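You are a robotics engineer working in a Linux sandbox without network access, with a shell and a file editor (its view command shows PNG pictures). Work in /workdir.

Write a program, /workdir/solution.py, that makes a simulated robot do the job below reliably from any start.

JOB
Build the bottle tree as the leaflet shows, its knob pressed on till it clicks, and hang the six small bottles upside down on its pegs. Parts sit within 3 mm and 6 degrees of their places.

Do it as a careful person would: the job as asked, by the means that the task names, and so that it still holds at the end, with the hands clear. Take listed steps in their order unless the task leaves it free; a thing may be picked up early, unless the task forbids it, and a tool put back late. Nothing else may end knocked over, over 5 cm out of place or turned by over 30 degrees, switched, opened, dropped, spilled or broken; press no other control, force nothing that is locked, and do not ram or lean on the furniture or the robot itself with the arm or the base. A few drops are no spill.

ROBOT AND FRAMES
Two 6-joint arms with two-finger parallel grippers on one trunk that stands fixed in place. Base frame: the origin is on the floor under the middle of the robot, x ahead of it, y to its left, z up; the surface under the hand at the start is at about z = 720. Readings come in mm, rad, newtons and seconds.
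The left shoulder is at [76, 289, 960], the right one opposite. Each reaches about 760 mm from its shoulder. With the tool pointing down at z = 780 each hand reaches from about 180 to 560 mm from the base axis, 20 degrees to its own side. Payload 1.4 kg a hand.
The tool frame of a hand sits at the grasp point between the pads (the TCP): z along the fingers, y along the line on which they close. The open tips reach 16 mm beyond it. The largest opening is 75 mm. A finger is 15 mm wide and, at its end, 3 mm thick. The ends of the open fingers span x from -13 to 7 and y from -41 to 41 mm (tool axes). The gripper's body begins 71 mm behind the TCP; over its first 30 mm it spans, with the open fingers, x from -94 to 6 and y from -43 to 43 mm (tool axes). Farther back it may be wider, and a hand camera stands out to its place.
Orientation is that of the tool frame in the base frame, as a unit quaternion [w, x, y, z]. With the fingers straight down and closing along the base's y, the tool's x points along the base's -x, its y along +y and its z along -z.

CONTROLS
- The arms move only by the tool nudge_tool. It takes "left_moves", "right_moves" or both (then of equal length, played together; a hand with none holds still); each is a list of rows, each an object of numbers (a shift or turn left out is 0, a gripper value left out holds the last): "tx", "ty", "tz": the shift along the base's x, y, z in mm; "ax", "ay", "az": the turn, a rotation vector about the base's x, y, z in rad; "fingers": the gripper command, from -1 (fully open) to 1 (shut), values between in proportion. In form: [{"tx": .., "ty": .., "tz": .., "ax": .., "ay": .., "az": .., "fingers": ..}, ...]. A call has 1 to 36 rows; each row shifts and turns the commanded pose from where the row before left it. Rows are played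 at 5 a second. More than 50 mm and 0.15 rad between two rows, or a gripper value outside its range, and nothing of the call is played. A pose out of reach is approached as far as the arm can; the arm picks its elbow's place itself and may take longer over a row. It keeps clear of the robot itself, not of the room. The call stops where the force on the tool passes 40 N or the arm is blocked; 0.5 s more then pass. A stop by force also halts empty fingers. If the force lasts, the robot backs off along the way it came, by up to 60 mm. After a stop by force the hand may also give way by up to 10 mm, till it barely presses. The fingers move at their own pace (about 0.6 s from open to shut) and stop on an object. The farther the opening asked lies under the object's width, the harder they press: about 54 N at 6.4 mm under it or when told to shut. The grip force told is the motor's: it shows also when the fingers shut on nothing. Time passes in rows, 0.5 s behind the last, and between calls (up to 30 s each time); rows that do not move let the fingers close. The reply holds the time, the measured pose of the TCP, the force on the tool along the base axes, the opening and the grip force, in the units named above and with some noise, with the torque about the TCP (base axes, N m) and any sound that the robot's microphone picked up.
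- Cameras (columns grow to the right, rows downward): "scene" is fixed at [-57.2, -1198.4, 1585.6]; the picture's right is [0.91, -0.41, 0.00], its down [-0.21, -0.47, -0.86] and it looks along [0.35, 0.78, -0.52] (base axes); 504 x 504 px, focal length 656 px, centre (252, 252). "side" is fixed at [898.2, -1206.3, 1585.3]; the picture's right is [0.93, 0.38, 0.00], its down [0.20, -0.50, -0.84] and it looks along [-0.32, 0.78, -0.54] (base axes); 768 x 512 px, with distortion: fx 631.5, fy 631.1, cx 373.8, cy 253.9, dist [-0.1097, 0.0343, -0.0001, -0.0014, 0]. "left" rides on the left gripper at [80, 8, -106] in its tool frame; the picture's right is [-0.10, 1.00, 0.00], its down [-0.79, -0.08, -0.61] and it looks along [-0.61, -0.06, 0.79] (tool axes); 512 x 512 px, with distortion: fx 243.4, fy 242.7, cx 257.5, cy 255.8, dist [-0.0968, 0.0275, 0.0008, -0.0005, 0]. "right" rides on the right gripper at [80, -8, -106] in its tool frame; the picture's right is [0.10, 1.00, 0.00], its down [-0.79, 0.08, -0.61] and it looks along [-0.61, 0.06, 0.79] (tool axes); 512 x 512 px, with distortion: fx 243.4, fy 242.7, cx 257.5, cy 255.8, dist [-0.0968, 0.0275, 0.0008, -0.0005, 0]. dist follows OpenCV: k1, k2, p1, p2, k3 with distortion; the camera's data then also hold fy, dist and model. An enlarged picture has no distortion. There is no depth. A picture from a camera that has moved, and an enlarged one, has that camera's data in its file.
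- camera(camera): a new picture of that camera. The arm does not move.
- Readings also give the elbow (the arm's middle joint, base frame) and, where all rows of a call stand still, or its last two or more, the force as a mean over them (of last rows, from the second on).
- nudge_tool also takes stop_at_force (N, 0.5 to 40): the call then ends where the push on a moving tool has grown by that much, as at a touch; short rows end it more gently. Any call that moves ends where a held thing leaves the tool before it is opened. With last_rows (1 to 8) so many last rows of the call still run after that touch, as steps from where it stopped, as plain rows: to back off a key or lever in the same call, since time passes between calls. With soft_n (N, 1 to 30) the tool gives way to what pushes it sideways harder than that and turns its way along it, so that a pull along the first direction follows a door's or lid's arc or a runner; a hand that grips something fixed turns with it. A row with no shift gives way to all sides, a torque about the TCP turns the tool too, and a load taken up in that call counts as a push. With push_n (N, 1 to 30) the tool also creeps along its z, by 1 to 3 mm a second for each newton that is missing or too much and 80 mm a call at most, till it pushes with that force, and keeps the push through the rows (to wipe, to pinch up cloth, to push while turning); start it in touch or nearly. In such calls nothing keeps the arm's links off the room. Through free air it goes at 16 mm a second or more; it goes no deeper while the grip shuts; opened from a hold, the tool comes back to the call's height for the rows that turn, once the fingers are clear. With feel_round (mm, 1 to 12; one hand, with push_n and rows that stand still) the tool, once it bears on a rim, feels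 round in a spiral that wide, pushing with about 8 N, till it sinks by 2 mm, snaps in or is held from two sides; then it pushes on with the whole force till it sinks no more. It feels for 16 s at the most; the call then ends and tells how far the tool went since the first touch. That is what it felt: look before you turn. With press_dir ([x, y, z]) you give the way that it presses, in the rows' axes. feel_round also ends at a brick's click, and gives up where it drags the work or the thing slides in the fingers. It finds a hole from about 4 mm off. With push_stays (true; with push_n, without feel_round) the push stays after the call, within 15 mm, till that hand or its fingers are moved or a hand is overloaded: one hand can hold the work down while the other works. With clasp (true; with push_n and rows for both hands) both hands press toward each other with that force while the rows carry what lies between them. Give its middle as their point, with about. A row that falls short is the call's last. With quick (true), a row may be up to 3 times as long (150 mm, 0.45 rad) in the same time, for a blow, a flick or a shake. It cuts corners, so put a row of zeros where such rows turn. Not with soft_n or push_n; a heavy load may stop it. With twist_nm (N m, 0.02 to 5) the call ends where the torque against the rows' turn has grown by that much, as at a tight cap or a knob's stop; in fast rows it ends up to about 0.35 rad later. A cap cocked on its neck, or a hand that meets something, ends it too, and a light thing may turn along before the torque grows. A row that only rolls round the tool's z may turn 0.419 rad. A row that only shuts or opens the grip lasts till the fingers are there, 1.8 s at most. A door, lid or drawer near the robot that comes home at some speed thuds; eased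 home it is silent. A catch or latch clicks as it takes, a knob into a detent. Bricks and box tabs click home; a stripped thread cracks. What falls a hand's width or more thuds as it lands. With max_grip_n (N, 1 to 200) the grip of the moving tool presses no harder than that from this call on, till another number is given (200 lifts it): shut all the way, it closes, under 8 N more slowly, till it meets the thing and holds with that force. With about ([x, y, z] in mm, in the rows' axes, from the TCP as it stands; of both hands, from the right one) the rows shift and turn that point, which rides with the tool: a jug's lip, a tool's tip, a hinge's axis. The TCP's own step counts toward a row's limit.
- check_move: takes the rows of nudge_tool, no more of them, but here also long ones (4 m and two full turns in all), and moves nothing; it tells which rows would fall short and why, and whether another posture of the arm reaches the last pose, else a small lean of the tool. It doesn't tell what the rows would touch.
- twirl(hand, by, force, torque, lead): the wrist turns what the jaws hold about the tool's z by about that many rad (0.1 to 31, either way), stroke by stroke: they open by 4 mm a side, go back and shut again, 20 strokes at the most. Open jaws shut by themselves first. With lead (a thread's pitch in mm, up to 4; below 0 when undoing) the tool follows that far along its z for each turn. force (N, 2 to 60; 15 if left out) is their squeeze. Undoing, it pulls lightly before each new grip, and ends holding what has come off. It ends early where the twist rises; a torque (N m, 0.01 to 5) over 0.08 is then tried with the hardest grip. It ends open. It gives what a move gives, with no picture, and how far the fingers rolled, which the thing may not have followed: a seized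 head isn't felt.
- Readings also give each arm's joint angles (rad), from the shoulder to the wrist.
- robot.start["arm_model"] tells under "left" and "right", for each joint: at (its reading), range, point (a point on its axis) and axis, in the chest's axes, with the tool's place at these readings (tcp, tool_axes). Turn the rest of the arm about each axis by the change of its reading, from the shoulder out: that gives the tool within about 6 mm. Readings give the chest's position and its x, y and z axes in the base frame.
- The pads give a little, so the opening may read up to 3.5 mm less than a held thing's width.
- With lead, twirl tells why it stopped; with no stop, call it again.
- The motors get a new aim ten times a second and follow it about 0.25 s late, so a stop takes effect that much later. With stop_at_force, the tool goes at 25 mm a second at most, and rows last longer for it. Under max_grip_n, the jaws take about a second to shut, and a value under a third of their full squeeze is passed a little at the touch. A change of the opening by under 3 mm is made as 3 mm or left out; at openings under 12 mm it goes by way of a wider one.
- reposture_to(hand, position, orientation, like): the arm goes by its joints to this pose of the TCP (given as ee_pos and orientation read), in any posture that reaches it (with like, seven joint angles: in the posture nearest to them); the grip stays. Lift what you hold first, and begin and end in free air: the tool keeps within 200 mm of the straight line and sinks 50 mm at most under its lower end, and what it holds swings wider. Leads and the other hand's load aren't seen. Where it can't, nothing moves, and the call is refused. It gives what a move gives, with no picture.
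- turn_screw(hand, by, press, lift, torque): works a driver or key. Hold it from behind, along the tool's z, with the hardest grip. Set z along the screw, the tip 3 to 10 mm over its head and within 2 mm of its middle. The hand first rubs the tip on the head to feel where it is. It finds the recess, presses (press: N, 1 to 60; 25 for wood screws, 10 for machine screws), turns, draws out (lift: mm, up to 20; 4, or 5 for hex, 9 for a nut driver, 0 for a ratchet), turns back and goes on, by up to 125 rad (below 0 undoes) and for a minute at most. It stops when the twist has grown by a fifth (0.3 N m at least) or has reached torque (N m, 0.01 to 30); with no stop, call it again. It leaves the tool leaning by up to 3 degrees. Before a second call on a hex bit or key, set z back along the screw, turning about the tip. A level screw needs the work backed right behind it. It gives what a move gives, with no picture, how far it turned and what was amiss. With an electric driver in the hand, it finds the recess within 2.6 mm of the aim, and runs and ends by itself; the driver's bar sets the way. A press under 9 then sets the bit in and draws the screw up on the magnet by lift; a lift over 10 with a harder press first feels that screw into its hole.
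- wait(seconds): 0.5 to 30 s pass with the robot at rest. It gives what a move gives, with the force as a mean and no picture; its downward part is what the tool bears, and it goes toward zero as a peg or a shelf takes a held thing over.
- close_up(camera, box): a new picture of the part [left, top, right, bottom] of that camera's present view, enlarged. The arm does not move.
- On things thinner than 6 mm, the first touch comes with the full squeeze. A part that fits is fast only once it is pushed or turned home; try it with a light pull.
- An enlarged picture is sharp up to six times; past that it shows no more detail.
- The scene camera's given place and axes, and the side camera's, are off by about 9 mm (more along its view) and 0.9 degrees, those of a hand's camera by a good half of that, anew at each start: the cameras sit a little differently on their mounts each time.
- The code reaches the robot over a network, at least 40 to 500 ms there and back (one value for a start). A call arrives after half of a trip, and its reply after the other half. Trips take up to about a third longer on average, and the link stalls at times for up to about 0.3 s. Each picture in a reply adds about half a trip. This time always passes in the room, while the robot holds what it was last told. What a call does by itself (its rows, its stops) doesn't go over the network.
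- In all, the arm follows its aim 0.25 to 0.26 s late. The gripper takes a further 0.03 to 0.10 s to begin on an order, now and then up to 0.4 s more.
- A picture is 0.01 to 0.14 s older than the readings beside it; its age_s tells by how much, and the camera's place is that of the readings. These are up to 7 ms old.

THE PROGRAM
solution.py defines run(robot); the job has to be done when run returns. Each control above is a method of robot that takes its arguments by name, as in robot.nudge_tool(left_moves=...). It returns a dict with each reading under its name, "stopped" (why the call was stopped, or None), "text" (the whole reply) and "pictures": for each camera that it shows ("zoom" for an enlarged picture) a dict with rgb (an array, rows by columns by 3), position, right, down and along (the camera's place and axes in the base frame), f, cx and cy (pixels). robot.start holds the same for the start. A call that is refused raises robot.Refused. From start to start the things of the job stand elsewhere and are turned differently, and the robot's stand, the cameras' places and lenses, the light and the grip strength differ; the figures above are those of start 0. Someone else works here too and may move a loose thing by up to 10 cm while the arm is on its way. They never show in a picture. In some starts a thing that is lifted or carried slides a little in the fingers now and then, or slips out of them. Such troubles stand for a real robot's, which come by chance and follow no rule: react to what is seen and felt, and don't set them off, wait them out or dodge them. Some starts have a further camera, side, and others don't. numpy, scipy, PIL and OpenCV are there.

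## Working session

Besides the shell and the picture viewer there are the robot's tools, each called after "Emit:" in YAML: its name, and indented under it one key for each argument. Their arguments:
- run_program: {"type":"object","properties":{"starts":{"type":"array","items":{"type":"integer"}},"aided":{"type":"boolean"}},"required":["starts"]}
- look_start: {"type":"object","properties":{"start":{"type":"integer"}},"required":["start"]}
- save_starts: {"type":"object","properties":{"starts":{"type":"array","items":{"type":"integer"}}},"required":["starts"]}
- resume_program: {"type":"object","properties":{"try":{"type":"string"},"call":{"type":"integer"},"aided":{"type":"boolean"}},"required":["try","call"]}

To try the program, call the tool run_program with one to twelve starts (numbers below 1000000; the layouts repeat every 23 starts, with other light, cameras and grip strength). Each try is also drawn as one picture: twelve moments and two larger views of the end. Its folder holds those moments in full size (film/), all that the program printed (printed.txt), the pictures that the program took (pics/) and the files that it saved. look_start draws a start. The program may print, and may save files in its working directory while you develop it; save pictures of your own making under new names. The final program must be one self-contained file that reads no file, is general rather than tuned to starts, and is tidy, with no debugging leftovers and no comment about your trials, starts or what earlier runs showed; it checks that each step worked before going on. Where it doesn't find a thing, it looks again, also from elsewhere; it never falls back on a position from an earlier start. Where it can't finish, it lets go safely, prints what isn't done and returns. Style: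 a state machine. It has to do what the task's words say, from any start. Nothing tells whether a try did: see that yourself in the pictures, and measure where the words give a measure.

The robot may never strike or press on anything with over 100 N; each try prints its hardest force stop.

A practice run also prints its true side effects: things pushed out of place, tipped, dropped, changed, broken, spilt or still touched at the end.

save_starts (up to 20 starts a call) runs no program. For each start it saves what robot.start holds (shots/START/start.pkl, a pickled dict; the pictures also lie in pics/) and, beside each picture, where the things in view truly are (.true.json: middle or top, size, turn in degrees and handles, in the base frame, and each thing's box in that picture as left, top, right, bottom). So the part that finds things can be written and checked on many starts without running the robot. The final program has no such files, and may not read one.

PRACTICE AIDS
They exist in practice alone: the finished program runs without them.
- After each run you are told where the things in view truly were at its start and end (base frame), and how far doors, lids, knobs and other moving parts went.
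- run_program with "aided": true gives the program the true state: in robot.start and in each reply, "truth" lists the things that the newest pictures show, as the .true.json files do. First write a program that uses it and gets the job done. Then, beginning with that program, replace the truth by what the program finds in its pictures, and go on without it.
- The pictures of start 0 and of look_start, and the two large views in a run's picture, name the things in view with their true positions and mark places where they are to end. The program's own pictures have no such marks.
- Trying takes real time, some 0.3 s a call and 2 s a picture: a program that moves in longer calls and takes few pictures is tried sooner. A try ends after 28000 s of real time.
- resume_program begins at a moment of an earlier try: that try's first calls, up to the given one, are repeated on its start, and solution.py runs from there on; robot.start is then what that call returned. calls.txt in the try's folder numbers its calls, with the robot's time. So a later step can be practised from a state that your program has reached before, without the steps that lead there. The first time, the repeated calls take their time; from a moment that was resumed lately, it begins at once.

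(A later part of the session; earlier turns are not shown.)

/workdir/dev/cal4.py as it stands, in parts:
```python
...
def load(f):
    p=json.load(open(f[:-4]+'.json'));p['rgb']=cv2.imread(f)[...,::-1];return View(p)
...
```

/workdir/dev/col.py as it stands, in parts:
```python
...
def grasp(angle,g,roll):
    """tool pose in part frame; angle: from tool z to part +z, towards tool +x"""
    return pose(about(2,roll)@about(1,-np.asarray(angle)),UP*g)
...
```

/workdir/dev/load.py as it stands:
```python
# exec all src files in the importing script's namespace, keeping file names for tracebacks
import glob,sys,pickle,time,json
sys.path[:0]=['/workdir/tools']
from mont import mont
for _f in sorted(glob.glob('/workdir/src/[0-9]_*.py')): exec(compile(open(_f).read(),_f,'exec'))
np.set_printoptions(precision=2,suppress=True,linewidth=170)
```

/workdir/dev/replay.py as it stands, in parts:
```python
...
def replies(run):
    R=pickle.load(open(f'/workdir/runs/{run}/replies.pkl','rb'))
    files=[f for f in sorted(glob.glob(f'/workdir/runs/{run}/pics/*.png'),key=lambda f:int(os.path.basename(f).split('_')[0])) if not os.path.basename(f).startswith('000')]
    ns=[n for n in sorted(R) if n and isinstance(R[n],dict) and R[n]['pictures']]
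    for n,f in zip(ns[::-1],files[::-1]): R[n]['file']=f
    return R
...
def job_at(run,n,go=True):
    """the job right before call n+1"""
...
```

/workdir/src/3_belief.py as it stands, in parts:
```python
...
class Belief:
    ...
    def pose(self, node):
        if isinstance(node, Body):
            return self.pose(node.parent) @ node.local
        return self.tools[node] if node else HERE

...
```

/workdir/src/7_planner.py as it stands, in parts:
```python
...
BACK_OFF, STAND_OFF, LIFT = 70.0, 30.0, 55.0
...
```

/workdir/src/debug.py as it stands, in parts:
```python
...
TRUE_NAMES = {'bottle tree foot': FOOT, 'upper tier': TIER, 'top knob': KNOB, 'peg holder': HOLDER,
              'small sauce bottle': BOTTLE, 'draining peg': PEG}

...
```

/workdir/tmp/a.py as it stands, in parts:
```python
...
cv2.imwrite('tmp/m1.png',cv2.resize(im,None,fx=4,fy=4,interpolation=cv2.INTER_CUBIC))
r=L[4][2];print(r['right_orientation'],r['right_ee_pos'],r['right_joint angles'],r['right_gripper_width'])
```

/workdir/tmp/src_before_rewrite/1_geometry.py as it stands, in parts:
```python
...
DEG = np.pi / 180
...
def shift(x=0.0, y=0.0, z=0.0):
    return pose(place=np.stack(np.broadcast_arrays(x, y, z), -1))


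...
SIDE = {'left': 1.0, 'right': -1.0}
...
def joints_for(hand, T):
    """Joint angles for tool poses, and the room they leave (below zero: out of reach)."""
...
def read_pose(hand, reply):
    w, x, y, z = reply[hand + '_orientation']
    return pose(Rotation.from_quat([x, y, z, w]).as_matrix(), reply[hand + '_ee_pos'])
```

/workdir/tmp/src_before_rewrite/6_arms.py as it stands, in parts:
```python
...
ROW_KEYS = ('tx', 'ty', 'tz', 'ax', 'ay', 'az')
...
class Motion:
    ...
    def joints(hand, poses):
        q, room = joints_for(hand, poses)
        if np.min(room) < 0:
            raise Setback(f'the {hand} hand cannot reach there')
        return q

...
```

```bash
cd /workdir; grep -v -e nudge -e '  miss' runs/016_start6/log.txt | cut -c1-170
```

```text
  #193 look left f243 foot0:q0.94e(4,0,-0) tier0:q0.91 bott1:q0.95 knob0:q0.91 peg2:q0.96d2e(4,2,-1) peg3:q0.88
  #195 look right f1343 foot0:q0.99e(4,0,-0) tier0:q0.85 knob0:q0.24 peg1:q1.00s11 peg2:q0.89e(4,1,0)
  #196 look scene f2745 foot0:q0.91e(4,0,-0) tier0:q0.46 knob0:q0.69 peg3:q0.65
  #197 look side f3792 foot0:q0.94e(4,0,-0) tier0:q0.87 knob0:q0.87 peg0:q1.00s20 peg1:q1.00s15 peg3:q1.00 peg2:q0.91e(4,1,0)
  #198 look left f734 foot0:q0.93e(4,0,-0) tier0:q0.85 knob0:q0.94 peg3:q0.90s12 peg2:q0.88e(4,1,0)
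  trim [-0.9 -2.   5.6 -0.3 -0.2 -0.3] -> [ 0.1 -0.3  0.3  0.3 -0.2 -0.3]
  #202 look left f730 foot0:q0.91e(4,0,-0) tier0:q0.81 knob0:q0.91 peg3:q0.94s10 peg2:q0.86e(4,1,1)
  #203 look right f1343 foot0:q0.99e(3,0,-0) tier0:q0.86 knob0:q0.25 peg1:q1.00 peg2:q0.89e(4,0,1)
  #204 look side f3792 foot0:q0.95e(4,0,-0) tier0:q0.87 knob0:q0.91 peg0:q1.00 peg1:q1.00 peg3:q1.00 peg2:q0.96e(4,0,1)
  #205 look left f730 foot0:q0.93e(4,0,-0) tier0:q0.83 knob0:q0.91 peg3:q0.90s13 peg2:q0.88e(4,0,1)
    start tip [ 0.8  0.8 32.1] lean [-0.3 -0.4] F [ 1.  1. -0.] tier [ -0.2   0.  109.3] [ 0.2 -0.1  1.7] grip 91.1 149.1
== trial twist
  trim [-0.1  0.4  1.1  0.5 -0.2 -0.6] -> [-0.1  0.4  1.1  0.5 -0.2 -0.6]
  #206 look left f731 foot0:q0.92e(4,0,-0) tier0:q0.81 knob0:q0.90 peg3:q0.91s9 peg2:q0.89e(4,0,1)
    pre tip [ 0.8  0.6 32.1] lean [-0.1 -0.2] F [ 1.  1. -0.] tier [ -0.2   0.1 109.3] [ 0.2 -0.2  1.6] grip 91.0 149.3
  #208 look left f700 foot0:q0.93e(4,1,-0) tier0:q0.85 knob0:q0.89 peg3:q0.88 peg2:q0.87e(3,1,-0)
    fed tip [-0.7  0.1 23.9] lean [0.2 0.3] F [-0.4 -0.4  5.2] tier [ -0.2   0.1 109.2] [ 0.3 -0.3  1.6] grip 90.9 149.4
    twist0 tip [-0.5 -0.1 23.2] lean [-0.2  0.2] F [4.1 1.6 1.1] tier [ -0.2   0.1 109.2] [ 0.3 -0.3  1.6] grip 90.9 149.4
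  #210 look left f704 foot0:q0.94e(4,1,-0) tier0:q0.85 knob0:q0.90 peg3:q0.90s9 peg2:q0.88e(3,1,1)
    seen tip [-0.1  0.7 23.4] lean [-0.2  0.2] F [4.1 1.6 1.1] tier [ -0.3   0.1 109.3] [ 0.4 -0.4  1.1] grip 90.8 149.1
    twist1 tip [-0.5  0.1 22.1] lean [-0.2  0.2] F [3.7 1.9 2.8] tier [ -0.3   0.1 109.3] [ 0.4 -0.4  1.1] grip 90.8 149.1
  #212 look left f696 foot0:q0.95e(4,1,-0) tier0:q0.84 knob0:q0.89 peg3:q0.89s8 peg2:q0.83e(4,0,1)
    seen tip [ 0.1  1.  22.1] lean [-0.   0.1] F [3.7 1.8 2.8] tier [ -0.3   0.1 109.3] [ 0.4 -0.5  1.3] grip 90.8 149.0
    twist2 tip [-0.7  1.9 20.2] lean [-0.2 -0.3] F [ 2.6  0.8 -0.3] tier [ -0.3   0.1 109.3] [ 0.4 -0.5  1.3] grip 90.8 149.0
  #214 look left f694 foot0:q0.93e(3,-0,0) tier0:q0.84 knob0:q0.88 peg3:q0.88 peg2:q0.81e(2,0,1)
    seen tip [ 0.3  1.4 20.1] lean [-0.2 -0.4] F [ 2.6  0.8 -0.3] tier [ -0.3   0.1 109.2] [ 0.4 -0.5  1.7] grip 90.8 149.0
  #216 look right f1343 foot0:q0.99e(3,0,0) tier0:q0.84 knob0:q0.26 peg1:q0.99 peg2:q0.92e(3,1,1)
  #217 look side f3792 foot0:q0.94e(4,0,0) tier0:q0.85 knob0:q0.93 peg0:q1.00 peg1:q1.00 peg3:q1.00 peg2:q0.96e(3,1,1)
  #218 look left f689 foot0:q0.94e(4,0,0) tier0:q0.83 knob0:q0.87 peg3:q0.85 peg2:q0.86e(3,1,1)
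    relaxed tip [ 0.   0.3 20. ] lean [-0.6 -0.8] F [ 0.2 -0.6 -0.7] tier [ -0.3   0.1 109.3] [ 0.2 -0.2  1.7] grip 90.9 148.6
  #220 look right f1343 foot0:q0.80s46d5e(6,-6,0) tier0:q0.31s43d5 knob0:q0.12d5 peg1:q0.99s27d5 peg2:q0.87e(5,1,1)
  #221 look side f3792 foot0:q0.90s26d6e(4,-0,0) tier0:q0.78s51d6 knob0:q0.92s29d7 peg0:q1.00d7 peg1:q1.00d3 peg3:q0.96d8 peg2:q0.95e(4,2,0)
  #222 look left f736 foot0:q0.91e(4,0,0) tier0:q0.26s12 knob0:q0.29s23 peg3:q0.82s8 peg2:q0.85e(4,0,1)
== trial wobble
  trim [-3.8  1.  -8.   2.3 -0.5 -0.6] -> [-1.7  1.5 -2.9  2.6  0.7  3.5]
  #229 look left f729 foot0:q0.82s15d5e(5,1,0) tier0:q0.24d5 knob0:q0.18d5 peg3:q0.81d6 peg2:q0.79d3e(4,1,3)
    pre tip [-5.1 -0.4 27.8] lean [ 0.4 -2.9] F [-1.6  0.2 -3.1] tier [ -0.2   0.2 109.4] [0.1 0.3 1.7] grip 88.7 149.8
  #231 look left f703 foot0:q0.93d2e(4,1,0) tier0:q0.83s21d2 knob0:q0.87d4 peg3:q0.85d2 peg2:q0.87e(3,2,3)
    fed tip [ 0.4  1.1 22.9] lean [ 0.7 -0.7] F [-2.5 -5.1 -1.2] tier [ -0.2   0.2 109.6] [-0.9 -0.4  0.3] grip 88.5 149.1
    wobble0 tip [-0.4 -0.1 20.9] lean [-0.1  0.2] F [-3.2 -4.  -1.3] tier [ -0.2   0.2 109.6] [-0.9 -0.4  0.3] grip 88.5 149.1
  #233 look left f686 foot0:q0.89e(4,-0,0) tier0:q0.82s12 knob0:q0.90s12 peg3:q0.76 peg2:q0.93e(3,1,2)
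    seen tip [ 0.4  1.1 21.8] lean [-0.4  1.3] F [-3.2 -4.  -1.2] tier [ -0.2   0.2 109.5] [-0.3 -0.2 -0.4] grip 88.5 149.0
    wobble1 tip [-1.3  1.6 19.7] lean [0.1 0.1] F [-1.9 -4.3  1.1] tier [ -0.2   0.2 109.5] [-0.3 -0.2 -0.4] grip 88.5 149.0
  #235 look left f683 foot0:q0.90d2e(3,-2,0) tier0:q0.85d2 knob0:q0.90d2 peg3:q0.77d2 peg2:q0.91e(2,-1,3)
    seen tip [ 0.3  1.  20.3] lean [0.3 0.6] F [-1.9 -4.3  1.2] tier [ -0.4   0.2 109.5] [ 0.  -0.3 -0.5] grip 88.5 148.9
    wobble2 tip [-1.  -1.9 18.3] lean [-0.1  0.5] F [-2.7 -4.9 -0.6] tier [ -0.4   0.2 109.5] [ 0.  -0.3 -0.5] grip 88.5 148.9
  #237 look left f666 foot0:q0.88s10d3e(3,-1,0) tier0:q0.78s12d2 knob0:q0.92d2 peg3:q0.91d4 peg2:q0.87e(2,2,2)
    seen tip [ 0.6  0.7 19.2] lean [-0.8  0.8] F [-2.7 -4.9 -0.6] tier [ -0.4   0.2 109.6] [-0.1  0.2 -0. ] grip 88.5 149.0
  #239 look right f1335 foot0:q0.99d2e(3,1,0) tier0:q0.87 knob0:q0.39 peg1:q0.99 peg2:q0.88e(3,2,2)
  #240 look side f3788 foot0:q0.94e(4,0,0) tier0:q0.90 knob0:q0.93s8 peg0:q1.00 peg1:q1.00 peg3:q1.00 peg2:q0.98e(4,2,2)
  #241 look left f675 foot0:q0.90e(4,0,0) tier0:q0.85s11 knob0:q0.91 peg3:q0.78 peg2:q0.90e(3,2,2)
    relaxed tip [-0.1 -0.3 19.4] lean [-0.1  0.4] F [-0.1 -1.1 -0.6] tier [ -0.4  -0.1 109.6] [-0.4  0.   0.5] grip 88.5 149.2
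  #243 look right f1335 foot0:q0.24d5e(5,-5,0) tier0:q0.09d5 knob0:q0.14s9d5 peg1:q1.00s27d6 peg2:q0.75e(4,2,3)
  #244 look side f3788 foot0:q0.93s25d6e(4,0,0) tier0:q0.30d6 knob0:q0.13d6 peg0:q1.00d6 peg1:q1.00d3 peg3:q0.92d8 peg2:q0.89d3e(3,4,5)
  #245 look left f731 foot0:q0.89e(4,1,0) tier0:q0.26 knob0:q0.18 peg3:q0.83 peg2:q0.86d2e(2,4,6)
== trial down
  trim [-2.8  0.5 -2.1  1.3 -0.2 -0.5] -> [-0.1  0.4 -1.5  1.6  0.1  0.8]
  #251 look left f714 foot0:q0.90e(3,1,0) tier0:q0.43s40 knob0:q0.27s22 peg3:q0.77 peg2:q0.82e(2,5,6)
    pre tip [-0.2  0.2 29.6] lean [-0.  -0.9] F [-0.5 -0.1 -1.6] tier [ -0.4  -0.1 109.6] [-0.4  0.   0.5] grip 83.9 149.9
  #253 look left f688 foot0:q0.87e(3,0,0) tier0:q0.82 knob0:q0.91 peg3:q0.84 peg2:q0.87e(2,5,6)
    fed tip [ 0.5  0.8 24.3] lean [-0.4  0.1] F [-0.9 -0.9  4.4] tier [ -0.5  -0.1 109.5] [-0.1  0.5 -0.1] grip 83.9 149.3
    down0 tip [-0.1  0.3 22.8] lean [ 0.5 -0.2] F [-2.5  1.9  7.8] tier [ -0.5  -0.1 109.5] [-0.1  0.5 -0.1] grip 83.9 149.3
  #255 look left f680 foot0:q0.93d2e(3,-1,-0) tier0:q0.86s14d2 knob0:q0.90d2 peg3:q0.83d2 peg2:q0.94e(1,3,6)
    seen tip [ 0.2  0.5 24.5] lean [1.1 0.5] F [-2.4  2.   7.8] tier [ -0.6  -0.2 109.5] [ 0.1  0.1 -0.9] grip 83.8 149.2
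    down1 tip [ 2.2 -0.8 22.5] lean [-0.3 -0.1] F [ 0.   4.  12.6] tier [ -0.6  -0.2 109.5] [ 0.1  0.1 -0.9] grip 83.8 149.2
  #257 look left f680 foot0:q0.86d2e(3,0,-0) tier0:q0.89d2 knob0:q0.90d2 peg3:q0.85d2 peg2:q0.89e(1,4,6)
    seen tip [ 0.4  0.5 22.7] lean [ 0.1 -0. ] F [ 0.1  4.1 12.6] tier [ -0.6  -0.2 109.4] [ 0.2 -0.1 -1. ] grip 83.8 149.1
    down2 tip [ 1.6  1.  15.2] lean [-0.3 -0.5] F [-2.5  1.  13.8] tier [ -0.6  -0.2 109.4] [ 0.2 -0.1 -1. ] grip 83.8 149.1
  #259 look left f662 foot0:q0.93e(3,0,-1) tier0:q0.84 knob0:q0.91 peg3:q0.77 peg2:q0.84e(1,4,5)
    seen tip [ 0.6  0.9 15.7] lean [-0.1 -0.4] F [-2.5  1.1 13.8] tier [ -0.6  -0.2 109.3] [ 0.3 -0.2 -0.8] grip 83.8 149.2
  #261 look right f1330 foot0:q0.99e(4,1,-0) tier0:q0.88 knob0:q0.28 peg1:q1.00 peg2:q0.88e(1,4,8)
  #262 look side f3792 foot0:q0.94e(4,1,-0) tier0:q0.87 knob0:q0.93 peg0:q1.00 peg1:q1.00 peg3:q1.00 peg2:q0.96e(1,4,8)
  #263 look left f659 foot0:q0.89s45e(4,1,-0) tier0:q0.82s52 knob0:q0.95s45 peg3:q0.76s28 peg2:q0.86d2e(1,5,7)
    relaxed tip [-0.1  0.1 17. ] lean [-0.1 -0.5] F [-1.9 -1.2  1.3] tier [ -0.5  -0.3 109.3] [ 0.4  0.  -0.6] grip 83.7 148.8
  #265 look right f1330 foot0:q0.25s19d7e(6,-10,-0) tier0:q0.11d7 knob0:q0.08d7 peg1:q0.71s38d7 peg2:q0.75e(2,6,8)
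  #266 look side f3746 foot0:q0.30d9e(8,-1,-0) tier0:q0.24s19d9 knob0:q0.25s11d9 peg0:q0.09d11 peg1:q0.79s30d7 peg3:q0.83s40d11 peg2:q0.88e(2,6,8)
  #267 look left f725 foot0:q0.89s15e(7,-1,-0) tier0:q0.17 knob0:q0.15s10 peg3:q0.78s14 peg2:q0.75e(2,5,7)
== trial open
  trim [-3.5  0.8 -6.7  2.7 -0.  -1.7] -> [ 0.2  0.6 -1.4  1.8  0.2  4.6]
  #272 look left f705 foot0:q0.73s25d6e(9,-1,-0) tier0:q0.21d6 knob0:q0.08d6 peg3:q0.79d7 peg2:q0.81e(2,5,8)
    pre tip [-4.9  0.3 26.2] lean [-0. -2.] F [ 0.9 -0.7 -1.9] tier [ -0.5  -0.3 109.4] [ 0.4  0.1 -0.6] grip 83.2 149.3
  #274 look left f682 foot0:q0.89d5e(4,1,0) tier0:q0.80s30d5 knob0:q0.84s10d5 peg3:q0.82d4 peg2:q0.96d2e(1,6,7)
    fed tip [ 0.4  1.5 17.4] lean [0.6 0.7] F [-3.5 -5.3 -2.9] tier [ -0.4  -0.2 109.8] [-0.1 -0.7 -2.6] grip 83.1 148.7
  #276 look right f1315 foot0:q0.99e(5,2,1) tier0:q0.88s18 knob0:q0.60 peg1:q1.00 peg2:q0.90e(2,6,7)
  #277 look side f3788 foot0:q0.96s10e(4,1,1) tier0:q0.89 knob0:q0.95 peg0:q0.99d2 peg1:q0.99 peg3:q1.00d2 peg2:q1.00e(2,5,7)
  #278 look left f664 foot0:q0.87e(4,1,1) tier0:q0.85s9 knob0:q0.92 peg3:q0.86s9 peg2:q0.95e(2,5,7)
    relaxed tip [-0.2 -0.1 16.4] lean [0.7 0.5] F [ 0.4 -1.2 -2.1] tier [ -0.2  -0.  110.4] [-0.4 -0.8 -1.4] grip 83.2 149.0
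  #280 look right f1312 foot0:q0.98e(4,1,1) tier0:q0.52s24 knob0:q0.57s18 peg1:q0.99 peg2:q0.88e(2,4,9)
  #281 look side f3788 foot0:q0.96e(4,1,1) tier0:q0.77 knob0:q0.95 peg0:q0.99 peg1:q0.99 peg3:q1.00 peg2:q1.00e(1,4,9)
  #282 look left f658 foot0:q0.89s9e(4,1,1) tier0:q0.56s18 knob0:q0.40s25 peg3:q0.78 peg2:q0.12e(1,4,9)
  #284 look right f1312 foot0:q0.98e(4,1,1) tier0:q0.66s14 knob0:q0.57 peg1:q0.99s9 peg2:q0.83s11e(1,4,9)
  #285 look side f3788 foot0:q0.97e(4,1,1) tier0:q0.71 knob0:q0.96 peg0:q0.99 peg1:q0.99 peg3:q1.00 peg2:q1.00s10e(1,4,9)
  #286 look left f658 foot0:q0.88e(4,1,1) tier0:q0.51s29 knob0:q0.40s9 peg3:q0.84 peg2:q0.26e(1,4,9)
```

```bash
cd /workdir
grep -n -A16 '== approach @269' runs/013_start103/log.txt | cut -c1-200; echo; grep -n -B9 -m2 'bottle has moved' runs/013_start6/log.txt | cut -c1-220; echo;  grep -n -B6 -m1 'peg is not where' runs/013_start6/log.txt | cut -c1-220
```

```text
411:== approach @269 t388 cpu52 right peg5
412-  #270 t394 nudge r20 p[ 575.4 -232.2  975.4] F[0.5 1.  3.3] w14.0 g56.4
413-  #271 look right f243 tier0:q0.95 bott1:q0.95 knob0:q0.67 peg1:q1.00s13 peg5:q0.84e(10,15,-4)
414-  !! SETBACK the foot is not where it was
415-== recover @271 t394 cpu53 
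416-== choose @271 t394 cpu53 
417-== survey @271 t394 cpu53 
418-  confirm foot0 True
419-== choose @275 t394 cpu53 
420-== approach @275 t394 cpu53 right peg5
421-  #276 t397 nudge r4 p[ 581.9 -232.7  983.7] F[-6.3  0.1  0.1] w14.0 g56.0
422-  #277 look right f243 tier0:q0.94 bott1:q0.94 knob0:q0.55s13 peg1:q0.97 peg5:q0.83e(12,15,-1)
423-  !! SETBACK the foot is not where it was
424-== recover @277 t397 cpu54 
425-== choose @277 t397 cpu54 
426-== survey @277 t397 cpu54 
427-  confirm foot0 True

571-  #396 t536 nudge l9 p[ 337.1  248.9 1016.7] F[ 3.8 -0.2  2.3] w38.9 g0.1
572-  #397 t538 nudge r9 p[ 311.6 -281.  1024.2] F[ 3.8 -1.6  2.6] w75.1 g0.1
573-  confirm peg4 True
574-== choose @401 t538 cpu81 
575-  #402 look scene f458 foot0:q0.96e(6,1,0) hold0:q0.99 tier0:q0.76 bott0:q0.93 bott1:q0.98 bott2:q0.68 bott3:q0.86 bott4:q0.99 bott5:q0.96 knob0:q0.85 peg0:q0.95 peg1:q1.00 peg2:q0.70s26 peg3:q0.75s9 peg4:q0.48 peg5:
576-== fetch @402 t538 cpu81 right bott0
577-  #403 t543 nudge l7 p[ 300.9  327.1 1010.2] F[ 0.7 -0.6 -2.7] w38.9 g0.2
578-  #404 t548 nudge r18 p[ 629.9 -149.1  838.5] F[ 1.3 -0.6  2.8] w52.1 g0.0
579-  #405 look right f243 foot0:q0.63s15e(7,2,0) tier0:q0.75 bott0:q0.87s13 knob0:q0.82 peg0:q0.85 peg1:q0.97 peg2:q0.36 peg3:q1.00
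580:  !! SETBACK the bottle has moved
581-== recover @405 t548 cpu82 
582-== choose @405 t548 cpu82 
583-  #406 look scene f458 foot0:q0.97e(7,2,0) hold0:q0.97 tier0:q0.77 bott0:q0.87 bott2:q0.71 bott3:q0.92 bott4:q0.96 bott5:q0.96 knob0:q0.90 peg0:q0.95 peg1:q1.00 peg2:q0.66s15 peg3:q0.78 peg4:q0.49 peg5:q0.84
584-== fetch @406 t548 cpu83 right bott0
585-  #407 t551 nudge r4 p[ 639.7 -154.8  845. ] F[-3.1 -0.6 -0.6] w52.1 g0.1
586-  #408 look right f243 foot0:q0.65e(7,2,-0) tier0:q0.71s12 bott0:q0.86 knob0:q0.89s11 peg0:q0.87 peg1:q0.97 peg2:q0.44 peg3:q0.99
587:  !! SETBACK the bottle has moved

330-  #215 t300 nudge l1 p[489.3 120.5 957.5] F[ 1.4  0.9 -0.7] w38.9 g0.1
331-  #216 t302 nudge l7 p[437.4 151.7 994.3] F[ 4.5 -2.1  0.3] w38.9 g0.0
332-== check @216 t302 cpu43 
333-  #217 look left f243 foot0:q0.81s14d35e(4,0,0) tier0:q0.87d35 bott1:q0.96 knob0:q0.88d35 peg2:q0.52d36 peg3:q0.94d40
334-  #218 look right f1352 tier0:q0.90 peg1:q1.00 peg2:q0.19
335-  #219 look left f588 foot0:q0.90e(4,-0,0) tier0:q0.91 knob0:q0.91 peg2:q0.25 peg3:q0.79s15
336:  !! SETBACK the peg is not where it was
```

```bash
cd /workdir/dev; export OMP_NUM_THREADS=1 OPENBLAS_NUM_THREADS=1; sed -n '588,640p' ../runs/013_start6/log.txt | grep -e nudge -e '== f' | cut -c1-120; cat > t_b.py <<'E'
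from replay import *
np.set_printoptions(precision=3,suppress=True,linewidth=200)
for n in (402,406):
    J,r=job_at('013_start6',n,False)
    p=J.pick;B=J.belief
    T=B.pose(p.part)@p.grasp@shift(z=-BACK_OFF)
    q,room=joints_for(p.hand,T);print('goal',T[:3,3],q,room,'lean',np.arccos(p.grasp[2,2])/DEG, 'read',q-B.errors[p.hand][:6])
    R=r.R
    for k in range(n+1,n+4):
        if 'right_ee_pos' in R[k]: print(k,R[k]['right_joint angles'],R[k]['text'][:0],R[k]['stopped'],[l for l in R[k]['text'].split('\n') if not l.startswith(('t:','left','right','chest','truth'))])
R=replies('013_start103')
for k in (270,271,276,277):
    if R[k].get('truth'): print(k,[t['centre'] for t in R[k]['truth'] if t['name']=='draining peg'])
print(R[270]['right_joint angles'])
E
python t_b.py; sed -n '395,411p' ../runs/013_start103/log.txt | cut -c1-200
```

```text
== fetch @409 t551 cpu84 right bott0
  #410 t554 nudge r4 p[ 638.6 -152.1  857.2] F[-1.2  0.2 -2.9] w52.1 g0.2
== fetch @412 t554 cpu85 right bott0
  #413 t557 nudge r5 p[ 636.  -150.8  852.2] F[-8.   0.4  0.9] w52.1 g0.0
  #415 t563 nudge r21 p[ 277.2 -363.5 1014.2] F[ 3.  -1.   2.6] w52.1 g0.0
goal [ 660.943 -133.751  871.457] [ 0.07   0.975 -0.243 -0.284  0.928 -0.368] 0.6073899760044958 lean 105.0 read [ 0.068  0.988 -0.238 -0.26   0.922 -0.315]
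403 [-0.309, -0.307, 0.0, 2.021, 1.031, 0.859, -0.407]  None []
404 [0.031, 0.977, 0.0, 1.421, -0.255, 0.555, -0.38]  None []
goal [ 661.207 -132.647  871.552] [ 0.072  0.976 -0.245 -0.284  0.926 -0.366] 0.6092721834295906 lean 105.0 read [ 0.066  0.999 -0.239 -0.256  0.923 -0.318]
407 [0.024, 0.979, 0.0, 1.408, -0.286, 0.569, -0.379]  None []
270 [[573.0, -210.0, 963.0], [516.0, 226.0, 785.0], [644.0, -55.0, 817.0], [571.0, -57.0, 927.0], [550.0, -124.0, 817.0]]
271 [[575.0, -210.0, 966.0], [516.0, 226.0, 785.0], [644.0, -55.0, 817.0], [571.0, -57.0, 927.0], [657.0, -170.0, 817.0], [550.0, -124.0, 817.0]]
276 [[580.0, -209.0, 972.0], [516.0, 226.0, 785.0], [644.0, -55.0, 817.0], [571.0, -57.0, 927.0], [657.0, -170.0, 817.0], [550.0, -124.0, 817.0]]
277 [[580.0, -209.0, 972.0], [516.0, 226.0, 785.0], [644.0, -55.0, 817.0], [571.0, -57.0, 927.0], [657.0, -170.0, 817.0], [550.0, -124.0, 817.0]]
[0.058, 0.262, 0.0, 2.079, -0.431, 1.496, 0.632]
  #259 look left f243 foot0:q0.80d20e(10,16,-0) tier0:q0.82d20 bott0:q0.96 bott1:q1.00 bott3:q0.83 knob0:q0.79d20 peg0:q1.00d18 peg2:q0.82d21 peg3:q0.88d23
  #260 look right f1416 foot0:q0.99e(9,16,-0) tier0:q0.91 knob0:q0.65 peg0:q1.00 peg3:q0.58s9
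  #261 look left f564 tier0:q0.87 knob0:q0.80 peg2:q0.86 peg3:q0.84s11
  miss [-0.   0.   0.3 -0.1  0.1 -0. ] sd [0.1 0.1 0.7]
== choose @261 t372 cpu51 
  #262 look scene f394 foot0:q1.00e(9,16,-0) hold0:q0.98 tier0:q0.84 bott0:q1.00 bott1:q1.00 bott2:q0.94 bott3:q0.96 bott4:q0.99 bott5:q1.00 knob0:q0.80 peg0:q1.00 peg3:q1.00 peg4:q1.00 peg5:q1.00
== fetch @262 t372 cpu52 right peg5
  #263 t378 nudge l14 p[ 307.3  319.9 1028.3] F[ 0.8 -1.6 -1.4] w39.0 g0.0
  #264 t382 nudge r18 p[439.3 155.3 835. ] F[-5.4 -6.4  1.2] w39.5 g0.0
  #265 look right f243 hold0:q1.00s15 peg4:q0.83 peg5:q0.86
  #266 t385 nudge r8 p[477.6 212.6 812.3] F[-6.1 -9.3  2.1] w39.5 g0.0
  #267 look right f426 hold0:q0.99 peg5:q0.99s8
  trim [-2.3  0.  -0.8  0.  -0.3 -0. ] -> [-2.3  0.  -0.8  0.  -0.3 -0. ]
  #268 t386 nudge r1 p[477.5 212.6 812.4] F[-7.  -8.3  2.1] w14.0 g55.8
  #269 t388 nudge r7 p[478.1 211.4 863.8] F[-0.4 -0.8 -3.9] w14.0 g55.7
== choose @269 t388 cpu52 
== approach @269 t388 cpu52 right peg5
```

```bash
cd /workdir/dev; export OMP_NUM_THREADS=1 OPENBLAS_NUM_THREADS=1; cat > t_b.py <<'E'
from replay import *
np.set_printoptions(precision=3,suppress=True,linewidth=200)
for n in (402,406,409,412):
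    J,r=job_at('013_start6',n,False)
    a=J.arms['right'];print(n,'q',a.q,'aim',a.aim,'true',J.belief.joints['right'],'droop',a.droop,'band',a.band)
    p=J.pick;B=J.belief
    T=B.pose(p.part)@p.grasp@shift(z=-BACK_OFF);print('   goal',joints_for('right',T)[0],B.pose(p.part)[:3,3])
R=r.R
for k in (404,407):
    rows=R[k]['call'][1]['right_moves'];print(k,np.array([[x[c] for c in ROW_KEYS] for x in rows]).sum(0));print(R[k]['text'][:900].split('truth')[0])
E
python t_b.py
```

```text
402 q [-0.307 -0.306  0.45   1.04   0.702 -0.406] aim [-0.136 -0.329  0.476  0.884  0.606 -0.178] true [-0.304 -0.325  0.451  1.016  0.705 -0.459] droop [ 0.017  0.002 -0.005 -0.005 -0.018  0.017] band [0.014 0.013 0.013 0.028 0.023 0.022]
   goal [ 0.07   0.975 -0.243 -0.284  0.928 -0.368] [697.722 -70.347 719.733]
406 q [ 0.032  0.978 -0.151 -0.254  1.016 -0.381] aim [ 0.1    1.048 -0.225 -0.304  0.933 -0.276] true [ 0.038  0.974 -0.149 -0.282  1.015 -0.43 ] droop [ 0.017  0.004 -0.007 -0.005 -0.019  0.017] band [0.014 0.014 0.012 0.028 0.022 0.022]
   goal [ 0.072  0.976 -0.245 -0.284  0.926 -0.366] [698.002 -69.25  719.829]
409 q [ 0.024  0.979 -0.162 -0.287  1.001 -0.378] aim [ 0.098  1.02  -0.275 -0.3    0.879 -0.278] true [ 0.03   0.976 -0.162 -0.316  1.005 -0.429] droop [ 0.019  0.004 -0.008 -0.004 -0.021  0.019] band [0.015 0.014 0.013 0.027 0.023 0.023]
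   goal [ 0.073  0.977 -0.247 -0.284  0.925 -0.366] [698.173 -68.877 719.855]
412 q [ 0.029  0.95  -0.162 -0.257  0.997 -0.373] aim [ 0.102  0.955 -0.281 -0.22   0.874 -0.273] true [ 0.034  0.948 -0.162 -0.289  1.002 -0.425] droop [ 0.02   0.004 -0.01  -0.003 -0.022  0.02 ] band [0.017 0.014 0.015 0.027 0.025 0.024]
   goal [ 0.073  0.977 -0.247 -0.284  0.925 -0.366] [698.176 -68.834 719.871]
404 [ 312.36   133.109 -200.858    0.16    -0.581    0.521]
t: 547.6
left_ee_pos: [299.7, 328.5, 1010.0]
left_orientation: [0.247, 0.208, 0.944, -0.061]
left_wrist_force: [0.9, -1.1, -3.1]
left_wrist_torque: [-0.05, -0.06, 0.02]
left_gripper_width: 38.9
left_grip_force: 0.0
left_joint angles: [-0.237, -0.358, 0.0, 2.021, 1.068, 1.251, -0.602]
left_elbow: [-10.0, 282.9, 1207.0]
right_ee_pos: [629.9, -149.1, 838.5]
right_orientation: [0.486, -0.385, 0.703, 0.348]
right_wrist_force: [1.3, -0.6, 2.8]
right_wrist_torque: [-0.08, 0.11, -0.05]
right_gripper_width: 52.1
right_grip_force: 0.0
right_joint angles: [0.031, 0.977, 0.0, 1.421, -0.255, 0.555, -0.38]
right_elbow: [299.2, -292.0, 1107.9]
right joints allow a turn about the tool's z of: [2.443, -1.571]
chest position: [0.0, 0.1, 960.1]
chest axes: [[1.0, 0.0, 0.0], [0.0, 1.0, 0.0], [0.0, 0.0, 1.0]]
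407 [22.549 -5.422 31.114 -0.017 -0.079 -0.05 ]
t: 550.6
left_ee_pos: [299.7, 328.5, 1010.0]
left_orientation: [0.247, 0.208, 0.944, -0.061]
left_wrist_force: [-0.5, -2.5, -3.7]
left_wrist_torque: [-0.06, -0.08, 0.04]
left_gripper_width: 38.9
left_grip_force: 0.1
left_joint angles: [-0.237, -0.358, 0.0, 2.021, 1.068, 1.251, -0.604]
left_elbow: [-10.0, 282.9, 1207.0]
right_ee_pos: [639.7, -154.8, 845.0]
right_orientation: [0.503, -0.386, 0.698, 0.333]
right_wrist_force: [-3.1, -0.6, -0.6]
right_wrist_torque: [0.0, 0.04, 0.07]
right_gripper_width: 52.1
right_grip_force: 0.1
right_joint angles: [0.024, 0.979, 0.0, 1.408, -0.286, 0.569, -0.379]
right_elbow: [299.0, -294.0, 1107.0]
right joints allow a turn about the tool's z of: [2.443, -1.571]
chest position: [0.0, 0.1, 960.1]
chest axes: [[1.0, 0.0, 0.0], [0.0, 1.0, 0.0], [0.0, 0.0, 1.0]]
```

```bash
cd /workdir/dev; export OMP_NUM_THREADS=1 OPENBLAS_NUM_THREADS=1; cat > t_sync.py <<'E'
from replay import *
np.set_printoptions(precision=2,suppress=True,linewidth=200)
for run in sys.argv[1:]:
    R=pickle.load(open(f'/workdir/runs/{run}/replies.pkl','rb'))
    aim={h:read_pose(h,R[0]) for h in SIDE};was={h:0 for h in SIDE}
    for n in sorted(R):
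        r=R[n]
        if not n or isinstance(r,tuple) or 'left_ee_pos' not in r: continue
        name,kw=r['call']
        for h in SIDE:
            if name=='reposture_to' and kw['hand']==h:
                w,x,y,z=kw['orientation'];aim[h]=pose(Rotation.from_quat([x,y,z,w]).as_matrix(),kw['position'])
            q0=joints_for(h,aim[h])[0];qs=[]
            for row in kw.get(h+'_moves',()):
                s=np.array([row.get(k,0) for k in ROW_KEYS]);aim[h]=pose(Rotation.from_rotvec(s[3:]).as_matrix()@aim[h][:3,:3],aim[h][:3,3]+s[:3]);qs.append(joints_for(h,aim[h])[0])
            d=joints_for(h,aim[h])[0]-joints_for(h,read_pose(h,r))[0]
            if np.abs(d).max()>0.11 and was[h]<=0.11:
                print(run,n,h,name,d,r['stopped'],[l[:200] for l in r['text'].split('\n') if not l.startswith(('t:','left','right','chest','truth'))]);print('  from',q0,'to',qs[-1:] ,'absmax',np.abs(qs).max(0) if qs else '')
            was[h]=np.abs(d).max()
E
python t_sync.py 013_start6 013_start0 013_start101 013_start103 012_start0 012_start4 012_start6 012_start16
```

```text
013_start6 241 left nudge_tool [-0.03  0.05 -0.11  0.12 -0.02  0.01] None []
  from [ 0.1   0.02  0.97 -0.18  0.11 -0.08] to [array([-0.29,  0.48, -0.84,  1.62,  0.03, -0.05])] absmax [0.29 0.48 0.93 1.62 0.12 0.09]
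013_start6 242 right nudge_tool [ 0.09  0.17 -0.26  0.13 -0.09  0.15] None []
  from [-0.25 -0.35  0.42  1.09  0.34 -0.57] to [array([ 0.28,  0.51, -0.84,  1.63, -0.06,  0.16])] absmax [0.28 0.51 0.84 1.63 0.3  0.55]
013_start6 253 left nudge_tool [-0.01 -0.1   0.01  0.12 -0.03  0.01] None []
  from [-0.01  0.2   0.93 -0.28  0.41 -0.42] to [array([-0.02,  0.15,  0.95, -0.18,  0.4 , -0.42])] absmax [0.02 0.23 0.95 0.31 0.42 0.43]
013_start6 255 left nudge_tool [-0.01 -0.1   0.    0.11 -0.02 -0.  ] None []
  from [-0.01  0.15  0.94 -0.18  0.4  -0.44] to [array([-0.01,  0.14,  0.94, -0.18,  0.39, -0.44])] absmax [0.01 0.21 0.94 0.27 0.41 0.44]
013_start6 260 left nudge_tool [-0.   -0.08 -0.03  0.11 -0.01 -0.  ] None []
  from [-0.01  0.14  0.94 -0.17  0.42 -0.43] to [array([-0.  , -0.  ,  0.83,  0.04,  0.42, -0.44])] absmax [0.   0.19 0.92 0.25 0.42 0.44]
013_start6 264 left nudge_tool [-0.02  0.03 -0.07  0.11  0.03 -0.03] None []
  from [-0.89  0.67 -0.48  0.73  0.28  0.68] to [array([-0.87,  0.66, -0.42,  0.74,  0.3 ,  0.65])] absmax [0.87 0.66 0.42 0.74 0.3  0.66]
013_start6 273 left nudge_tool [-0.03 -0.03 -0.05  0.12  0.   -0.  ] None []
  from [-0.91  0.56 -0.22  0.48  0.48  0.47] to [array([-0.91,  0.5 , -0.18,  0.48,  0.43,  0.51])] absmax [0.91 0.53 0.18 0.48 0.43 0.51]
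013_start6 278 left nudge_tool [-0.02 -0.01 -0.09  0.14  0.01 -0.05] None []
  from [-0.93  0.5  -0.05  0.29  0.52  0.48] to [array([-0.91,  0.5 , -0.11,  0.37,  0.48,  0.42])] absmax [0.91 0.5  0.11 0.37 0.48 0.49]
013_start6 280 left nudge_tool [-0.03 -0.01 -0.08  0.13  0.01 -0.04] None []
  from [-0.93  0.5  -0.03  0.25  0.56  0.42] to [array([-0.92,  0.49, -0.09,  0.34,  0.53,  0.37])] absmax [0.92 0.5  0.09 0.34 0.53 0.43]
013_start6 283 left nudge_tool [-0.01  0.05 -0.08  0.11  0.    0.01] None []
  from [-0.94  0.5  -0.02  0.23  0.58  0.44] to [array([-0.85,  0.66, -0.37,  0.7 ,  0.25,  0.69])] absmax [0.92 0.66 0.37 0.7  0.53 0.69]
013_start6 289 left nudge_tool [ 0.    0.05  0.01  0.12  0.02 -0.  ] None []
  from [-0.81  0.57 -0.16  0.36  0.2   0.71] to [array([-0.76,  0.64, -0.1 ,  0.33,  0.21,  0.73])] absmax [0.8  0.64 0.14 0.42 0.26 0.73]
013_start6 372 left nudge_tool [-0.01  0.05 -0.16  0.17  0.03  0.04] None []
  from [-0.31  0.31 -0.01  0.54 -0.21 -0.87] to [array([-0.29,  0.46, -0.86,  1.68,  0.08, -0.05])] absmax [0.32 0.46 0.86 1.68 0.16 0.87]
013_start6 384 left nudge_tool [ 0.03 -0.02 -0.04  0.12  0.    0.05] None []
  from [ 0.37  0.11 -0.15  1.06  0.02  0.  ] to [array([ 0.46, -0.04,  0.03,  1.46,  0.1 , -0.3 ])] absmax [0.46 0.09 0.09 1.46 0.1  0.3 ]
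013_start6 403 left nudge_tool [-0.01 -0.04 -0.09  0.13  0.05  0.07] None []
  from [ 0.12 -0.37  0.46  0.92 -0.6   0.27] to [array([ 0.23, -0.39,  0.37,  1.19, -0.27,  0.66])] absmax [0.23 0.39 0.47 1.19 0.59 0.66]
013_start6 407 right nudge_tool [ 0.07  0.04 -0.11 -0.01 -0.12  0.1 ] None []
  from [ 0.1   1.05 -0.23 -0.3   0.93 -0.28] to [array([ 0.1 ,  1.02, -0.28, -0.3 ,  0.88, -0.28])] absmax [0.1  1.02 0.28 0.3  0.98 0.35]
013_start0 67 left nudge_tool [ 0.    0.14  0.1   0.09 -0.   -0.01] None ['heard: snap']
  from [-0.77  0.62 -0.36  0.72 -0.05  0.09] to [array([-0.77,  0.76, -0.24,  0.79, -0.05,  0.08])] absmax [0.77 0.76 0.35 0.8  0.05 0.09]
013_start101 273 left nudge_tool [ 0.    0.12  0.05  0.08 -0.04  0.  ] None []
  from [-0.98  0.89 -0.5   0.61 -0.04  0.08] to [array([-0.98,  1.07, -0.64,  0.73, -0.04,  0.11])] absmax [0.98 1.07 0.64 0.73 0.04 0.11]
013_start101 283 left nudge_tool [ 0.07 -0.02 -0.11  0.15  0.02 -0.03] None []
  from [-0.96  0.67 -0.45  0.74 -0.01  0.12] to [array([-0.23,  0.42, -0.84,  1.66,  0.09, -0.06])] absmax [0.94 0.69 0.84 1.66 0.09 0.1 ]
013_start101 284 right nudge_tool [ 0.03  0.08 -0.11  0.08 -0.04  0.06] None []
  from [-0.24 -0.38  0.43  1.03  0.36 -0.59] to [array([ 0.29,  0.48, -0.84,  1.58, -0.05,  0.14])] absmax [0.29 0.48 0.84 1.58 0.35 0.61]
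013_start101 295 left nudge_tool [ 0.13  0.03 -0.1   0.12  0.01  0.02] None []
  from [ 0.43  0.14 -0.15  1.03  0.02  0.03] to [array([ 0.52, -0.  ,  0.04,  1.44,  0.11, -0.27])] absmax [0.52 0.11 0.04 1.44 0.11 0.27]
013_start101 326 right nudge_tool [ 0.03  0.08 -0.13  0.09 -0.03  0.04] None []
  from [-0.15 -0.05  0.02  1.2  -0.02  0.06] to [array([ 0.3 ,  0.49, -0.84,  1.58, -0.05,  0.15])] absmax [0.3  0.49 0.84 1.58 0.05 0.15]
013_start101 337 left nudge_tool [ 0.14  0.02 -0.09  0.11  0.01  0.02] None []
  from [ 0.44  0.14 -0.16  1.04  0.02  0.03] to [array([ 0.53, -0.  ,  0.03,  1.45,  0.11, -0.27])] absmax [0.53 0.12 0.05 1.45 0.11 0.27]
013_start101 368 right nudge_tool [ 0.03  0.08 -0.12  0.08 -0.03  0.04] None []
  from [-0.15 -0.04  0.01  1.21 -0.02  0.07] to [array([ 0.3 ,  0.49, -0.85,  1.58, -0.05,  0.16])] absmax [0.3  0.49 0.85 1.58 0.05 0.16]
013_start101 410 right nudge_tool [ 0.03  0.08 -0.12  0.08 -0.03  0.05] None []
  from [-0.14 -0.04  0.01  1.21 -0.02  0.08] to [array([ 0.3 ,  0.49, -0.85,  1.59, -0.05,  0.16])] absmax [0.3  0.49 0.85 1.59 0.05 0.16]
013_start101 452 right nudge_tool [ 0.03  0.08 -0.12  0.08 -0.04  0.05] None []
  from [-0.14 -0.03  0.    1.21 -0.02  0.08] to [array([ 0.31,  0.5 , -0.86,  1.59, -0.06,  0.17])] absmax [0.31 0.5  0.86 1.59 0.06 0.17]
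013_start101 494 right nudge_tool [ 0.02  0.09 -0.14  0.1  -0.03  0.04] None []
  from [-0.14 -0.03  0.    1.21 -0.02  0.08] to [array([ 0.31,  0.5 , -0.86,  1.59, -0.06,  0.17])] absmax [0.31 0.5  0.86 1.59 0.06 0.17]
```

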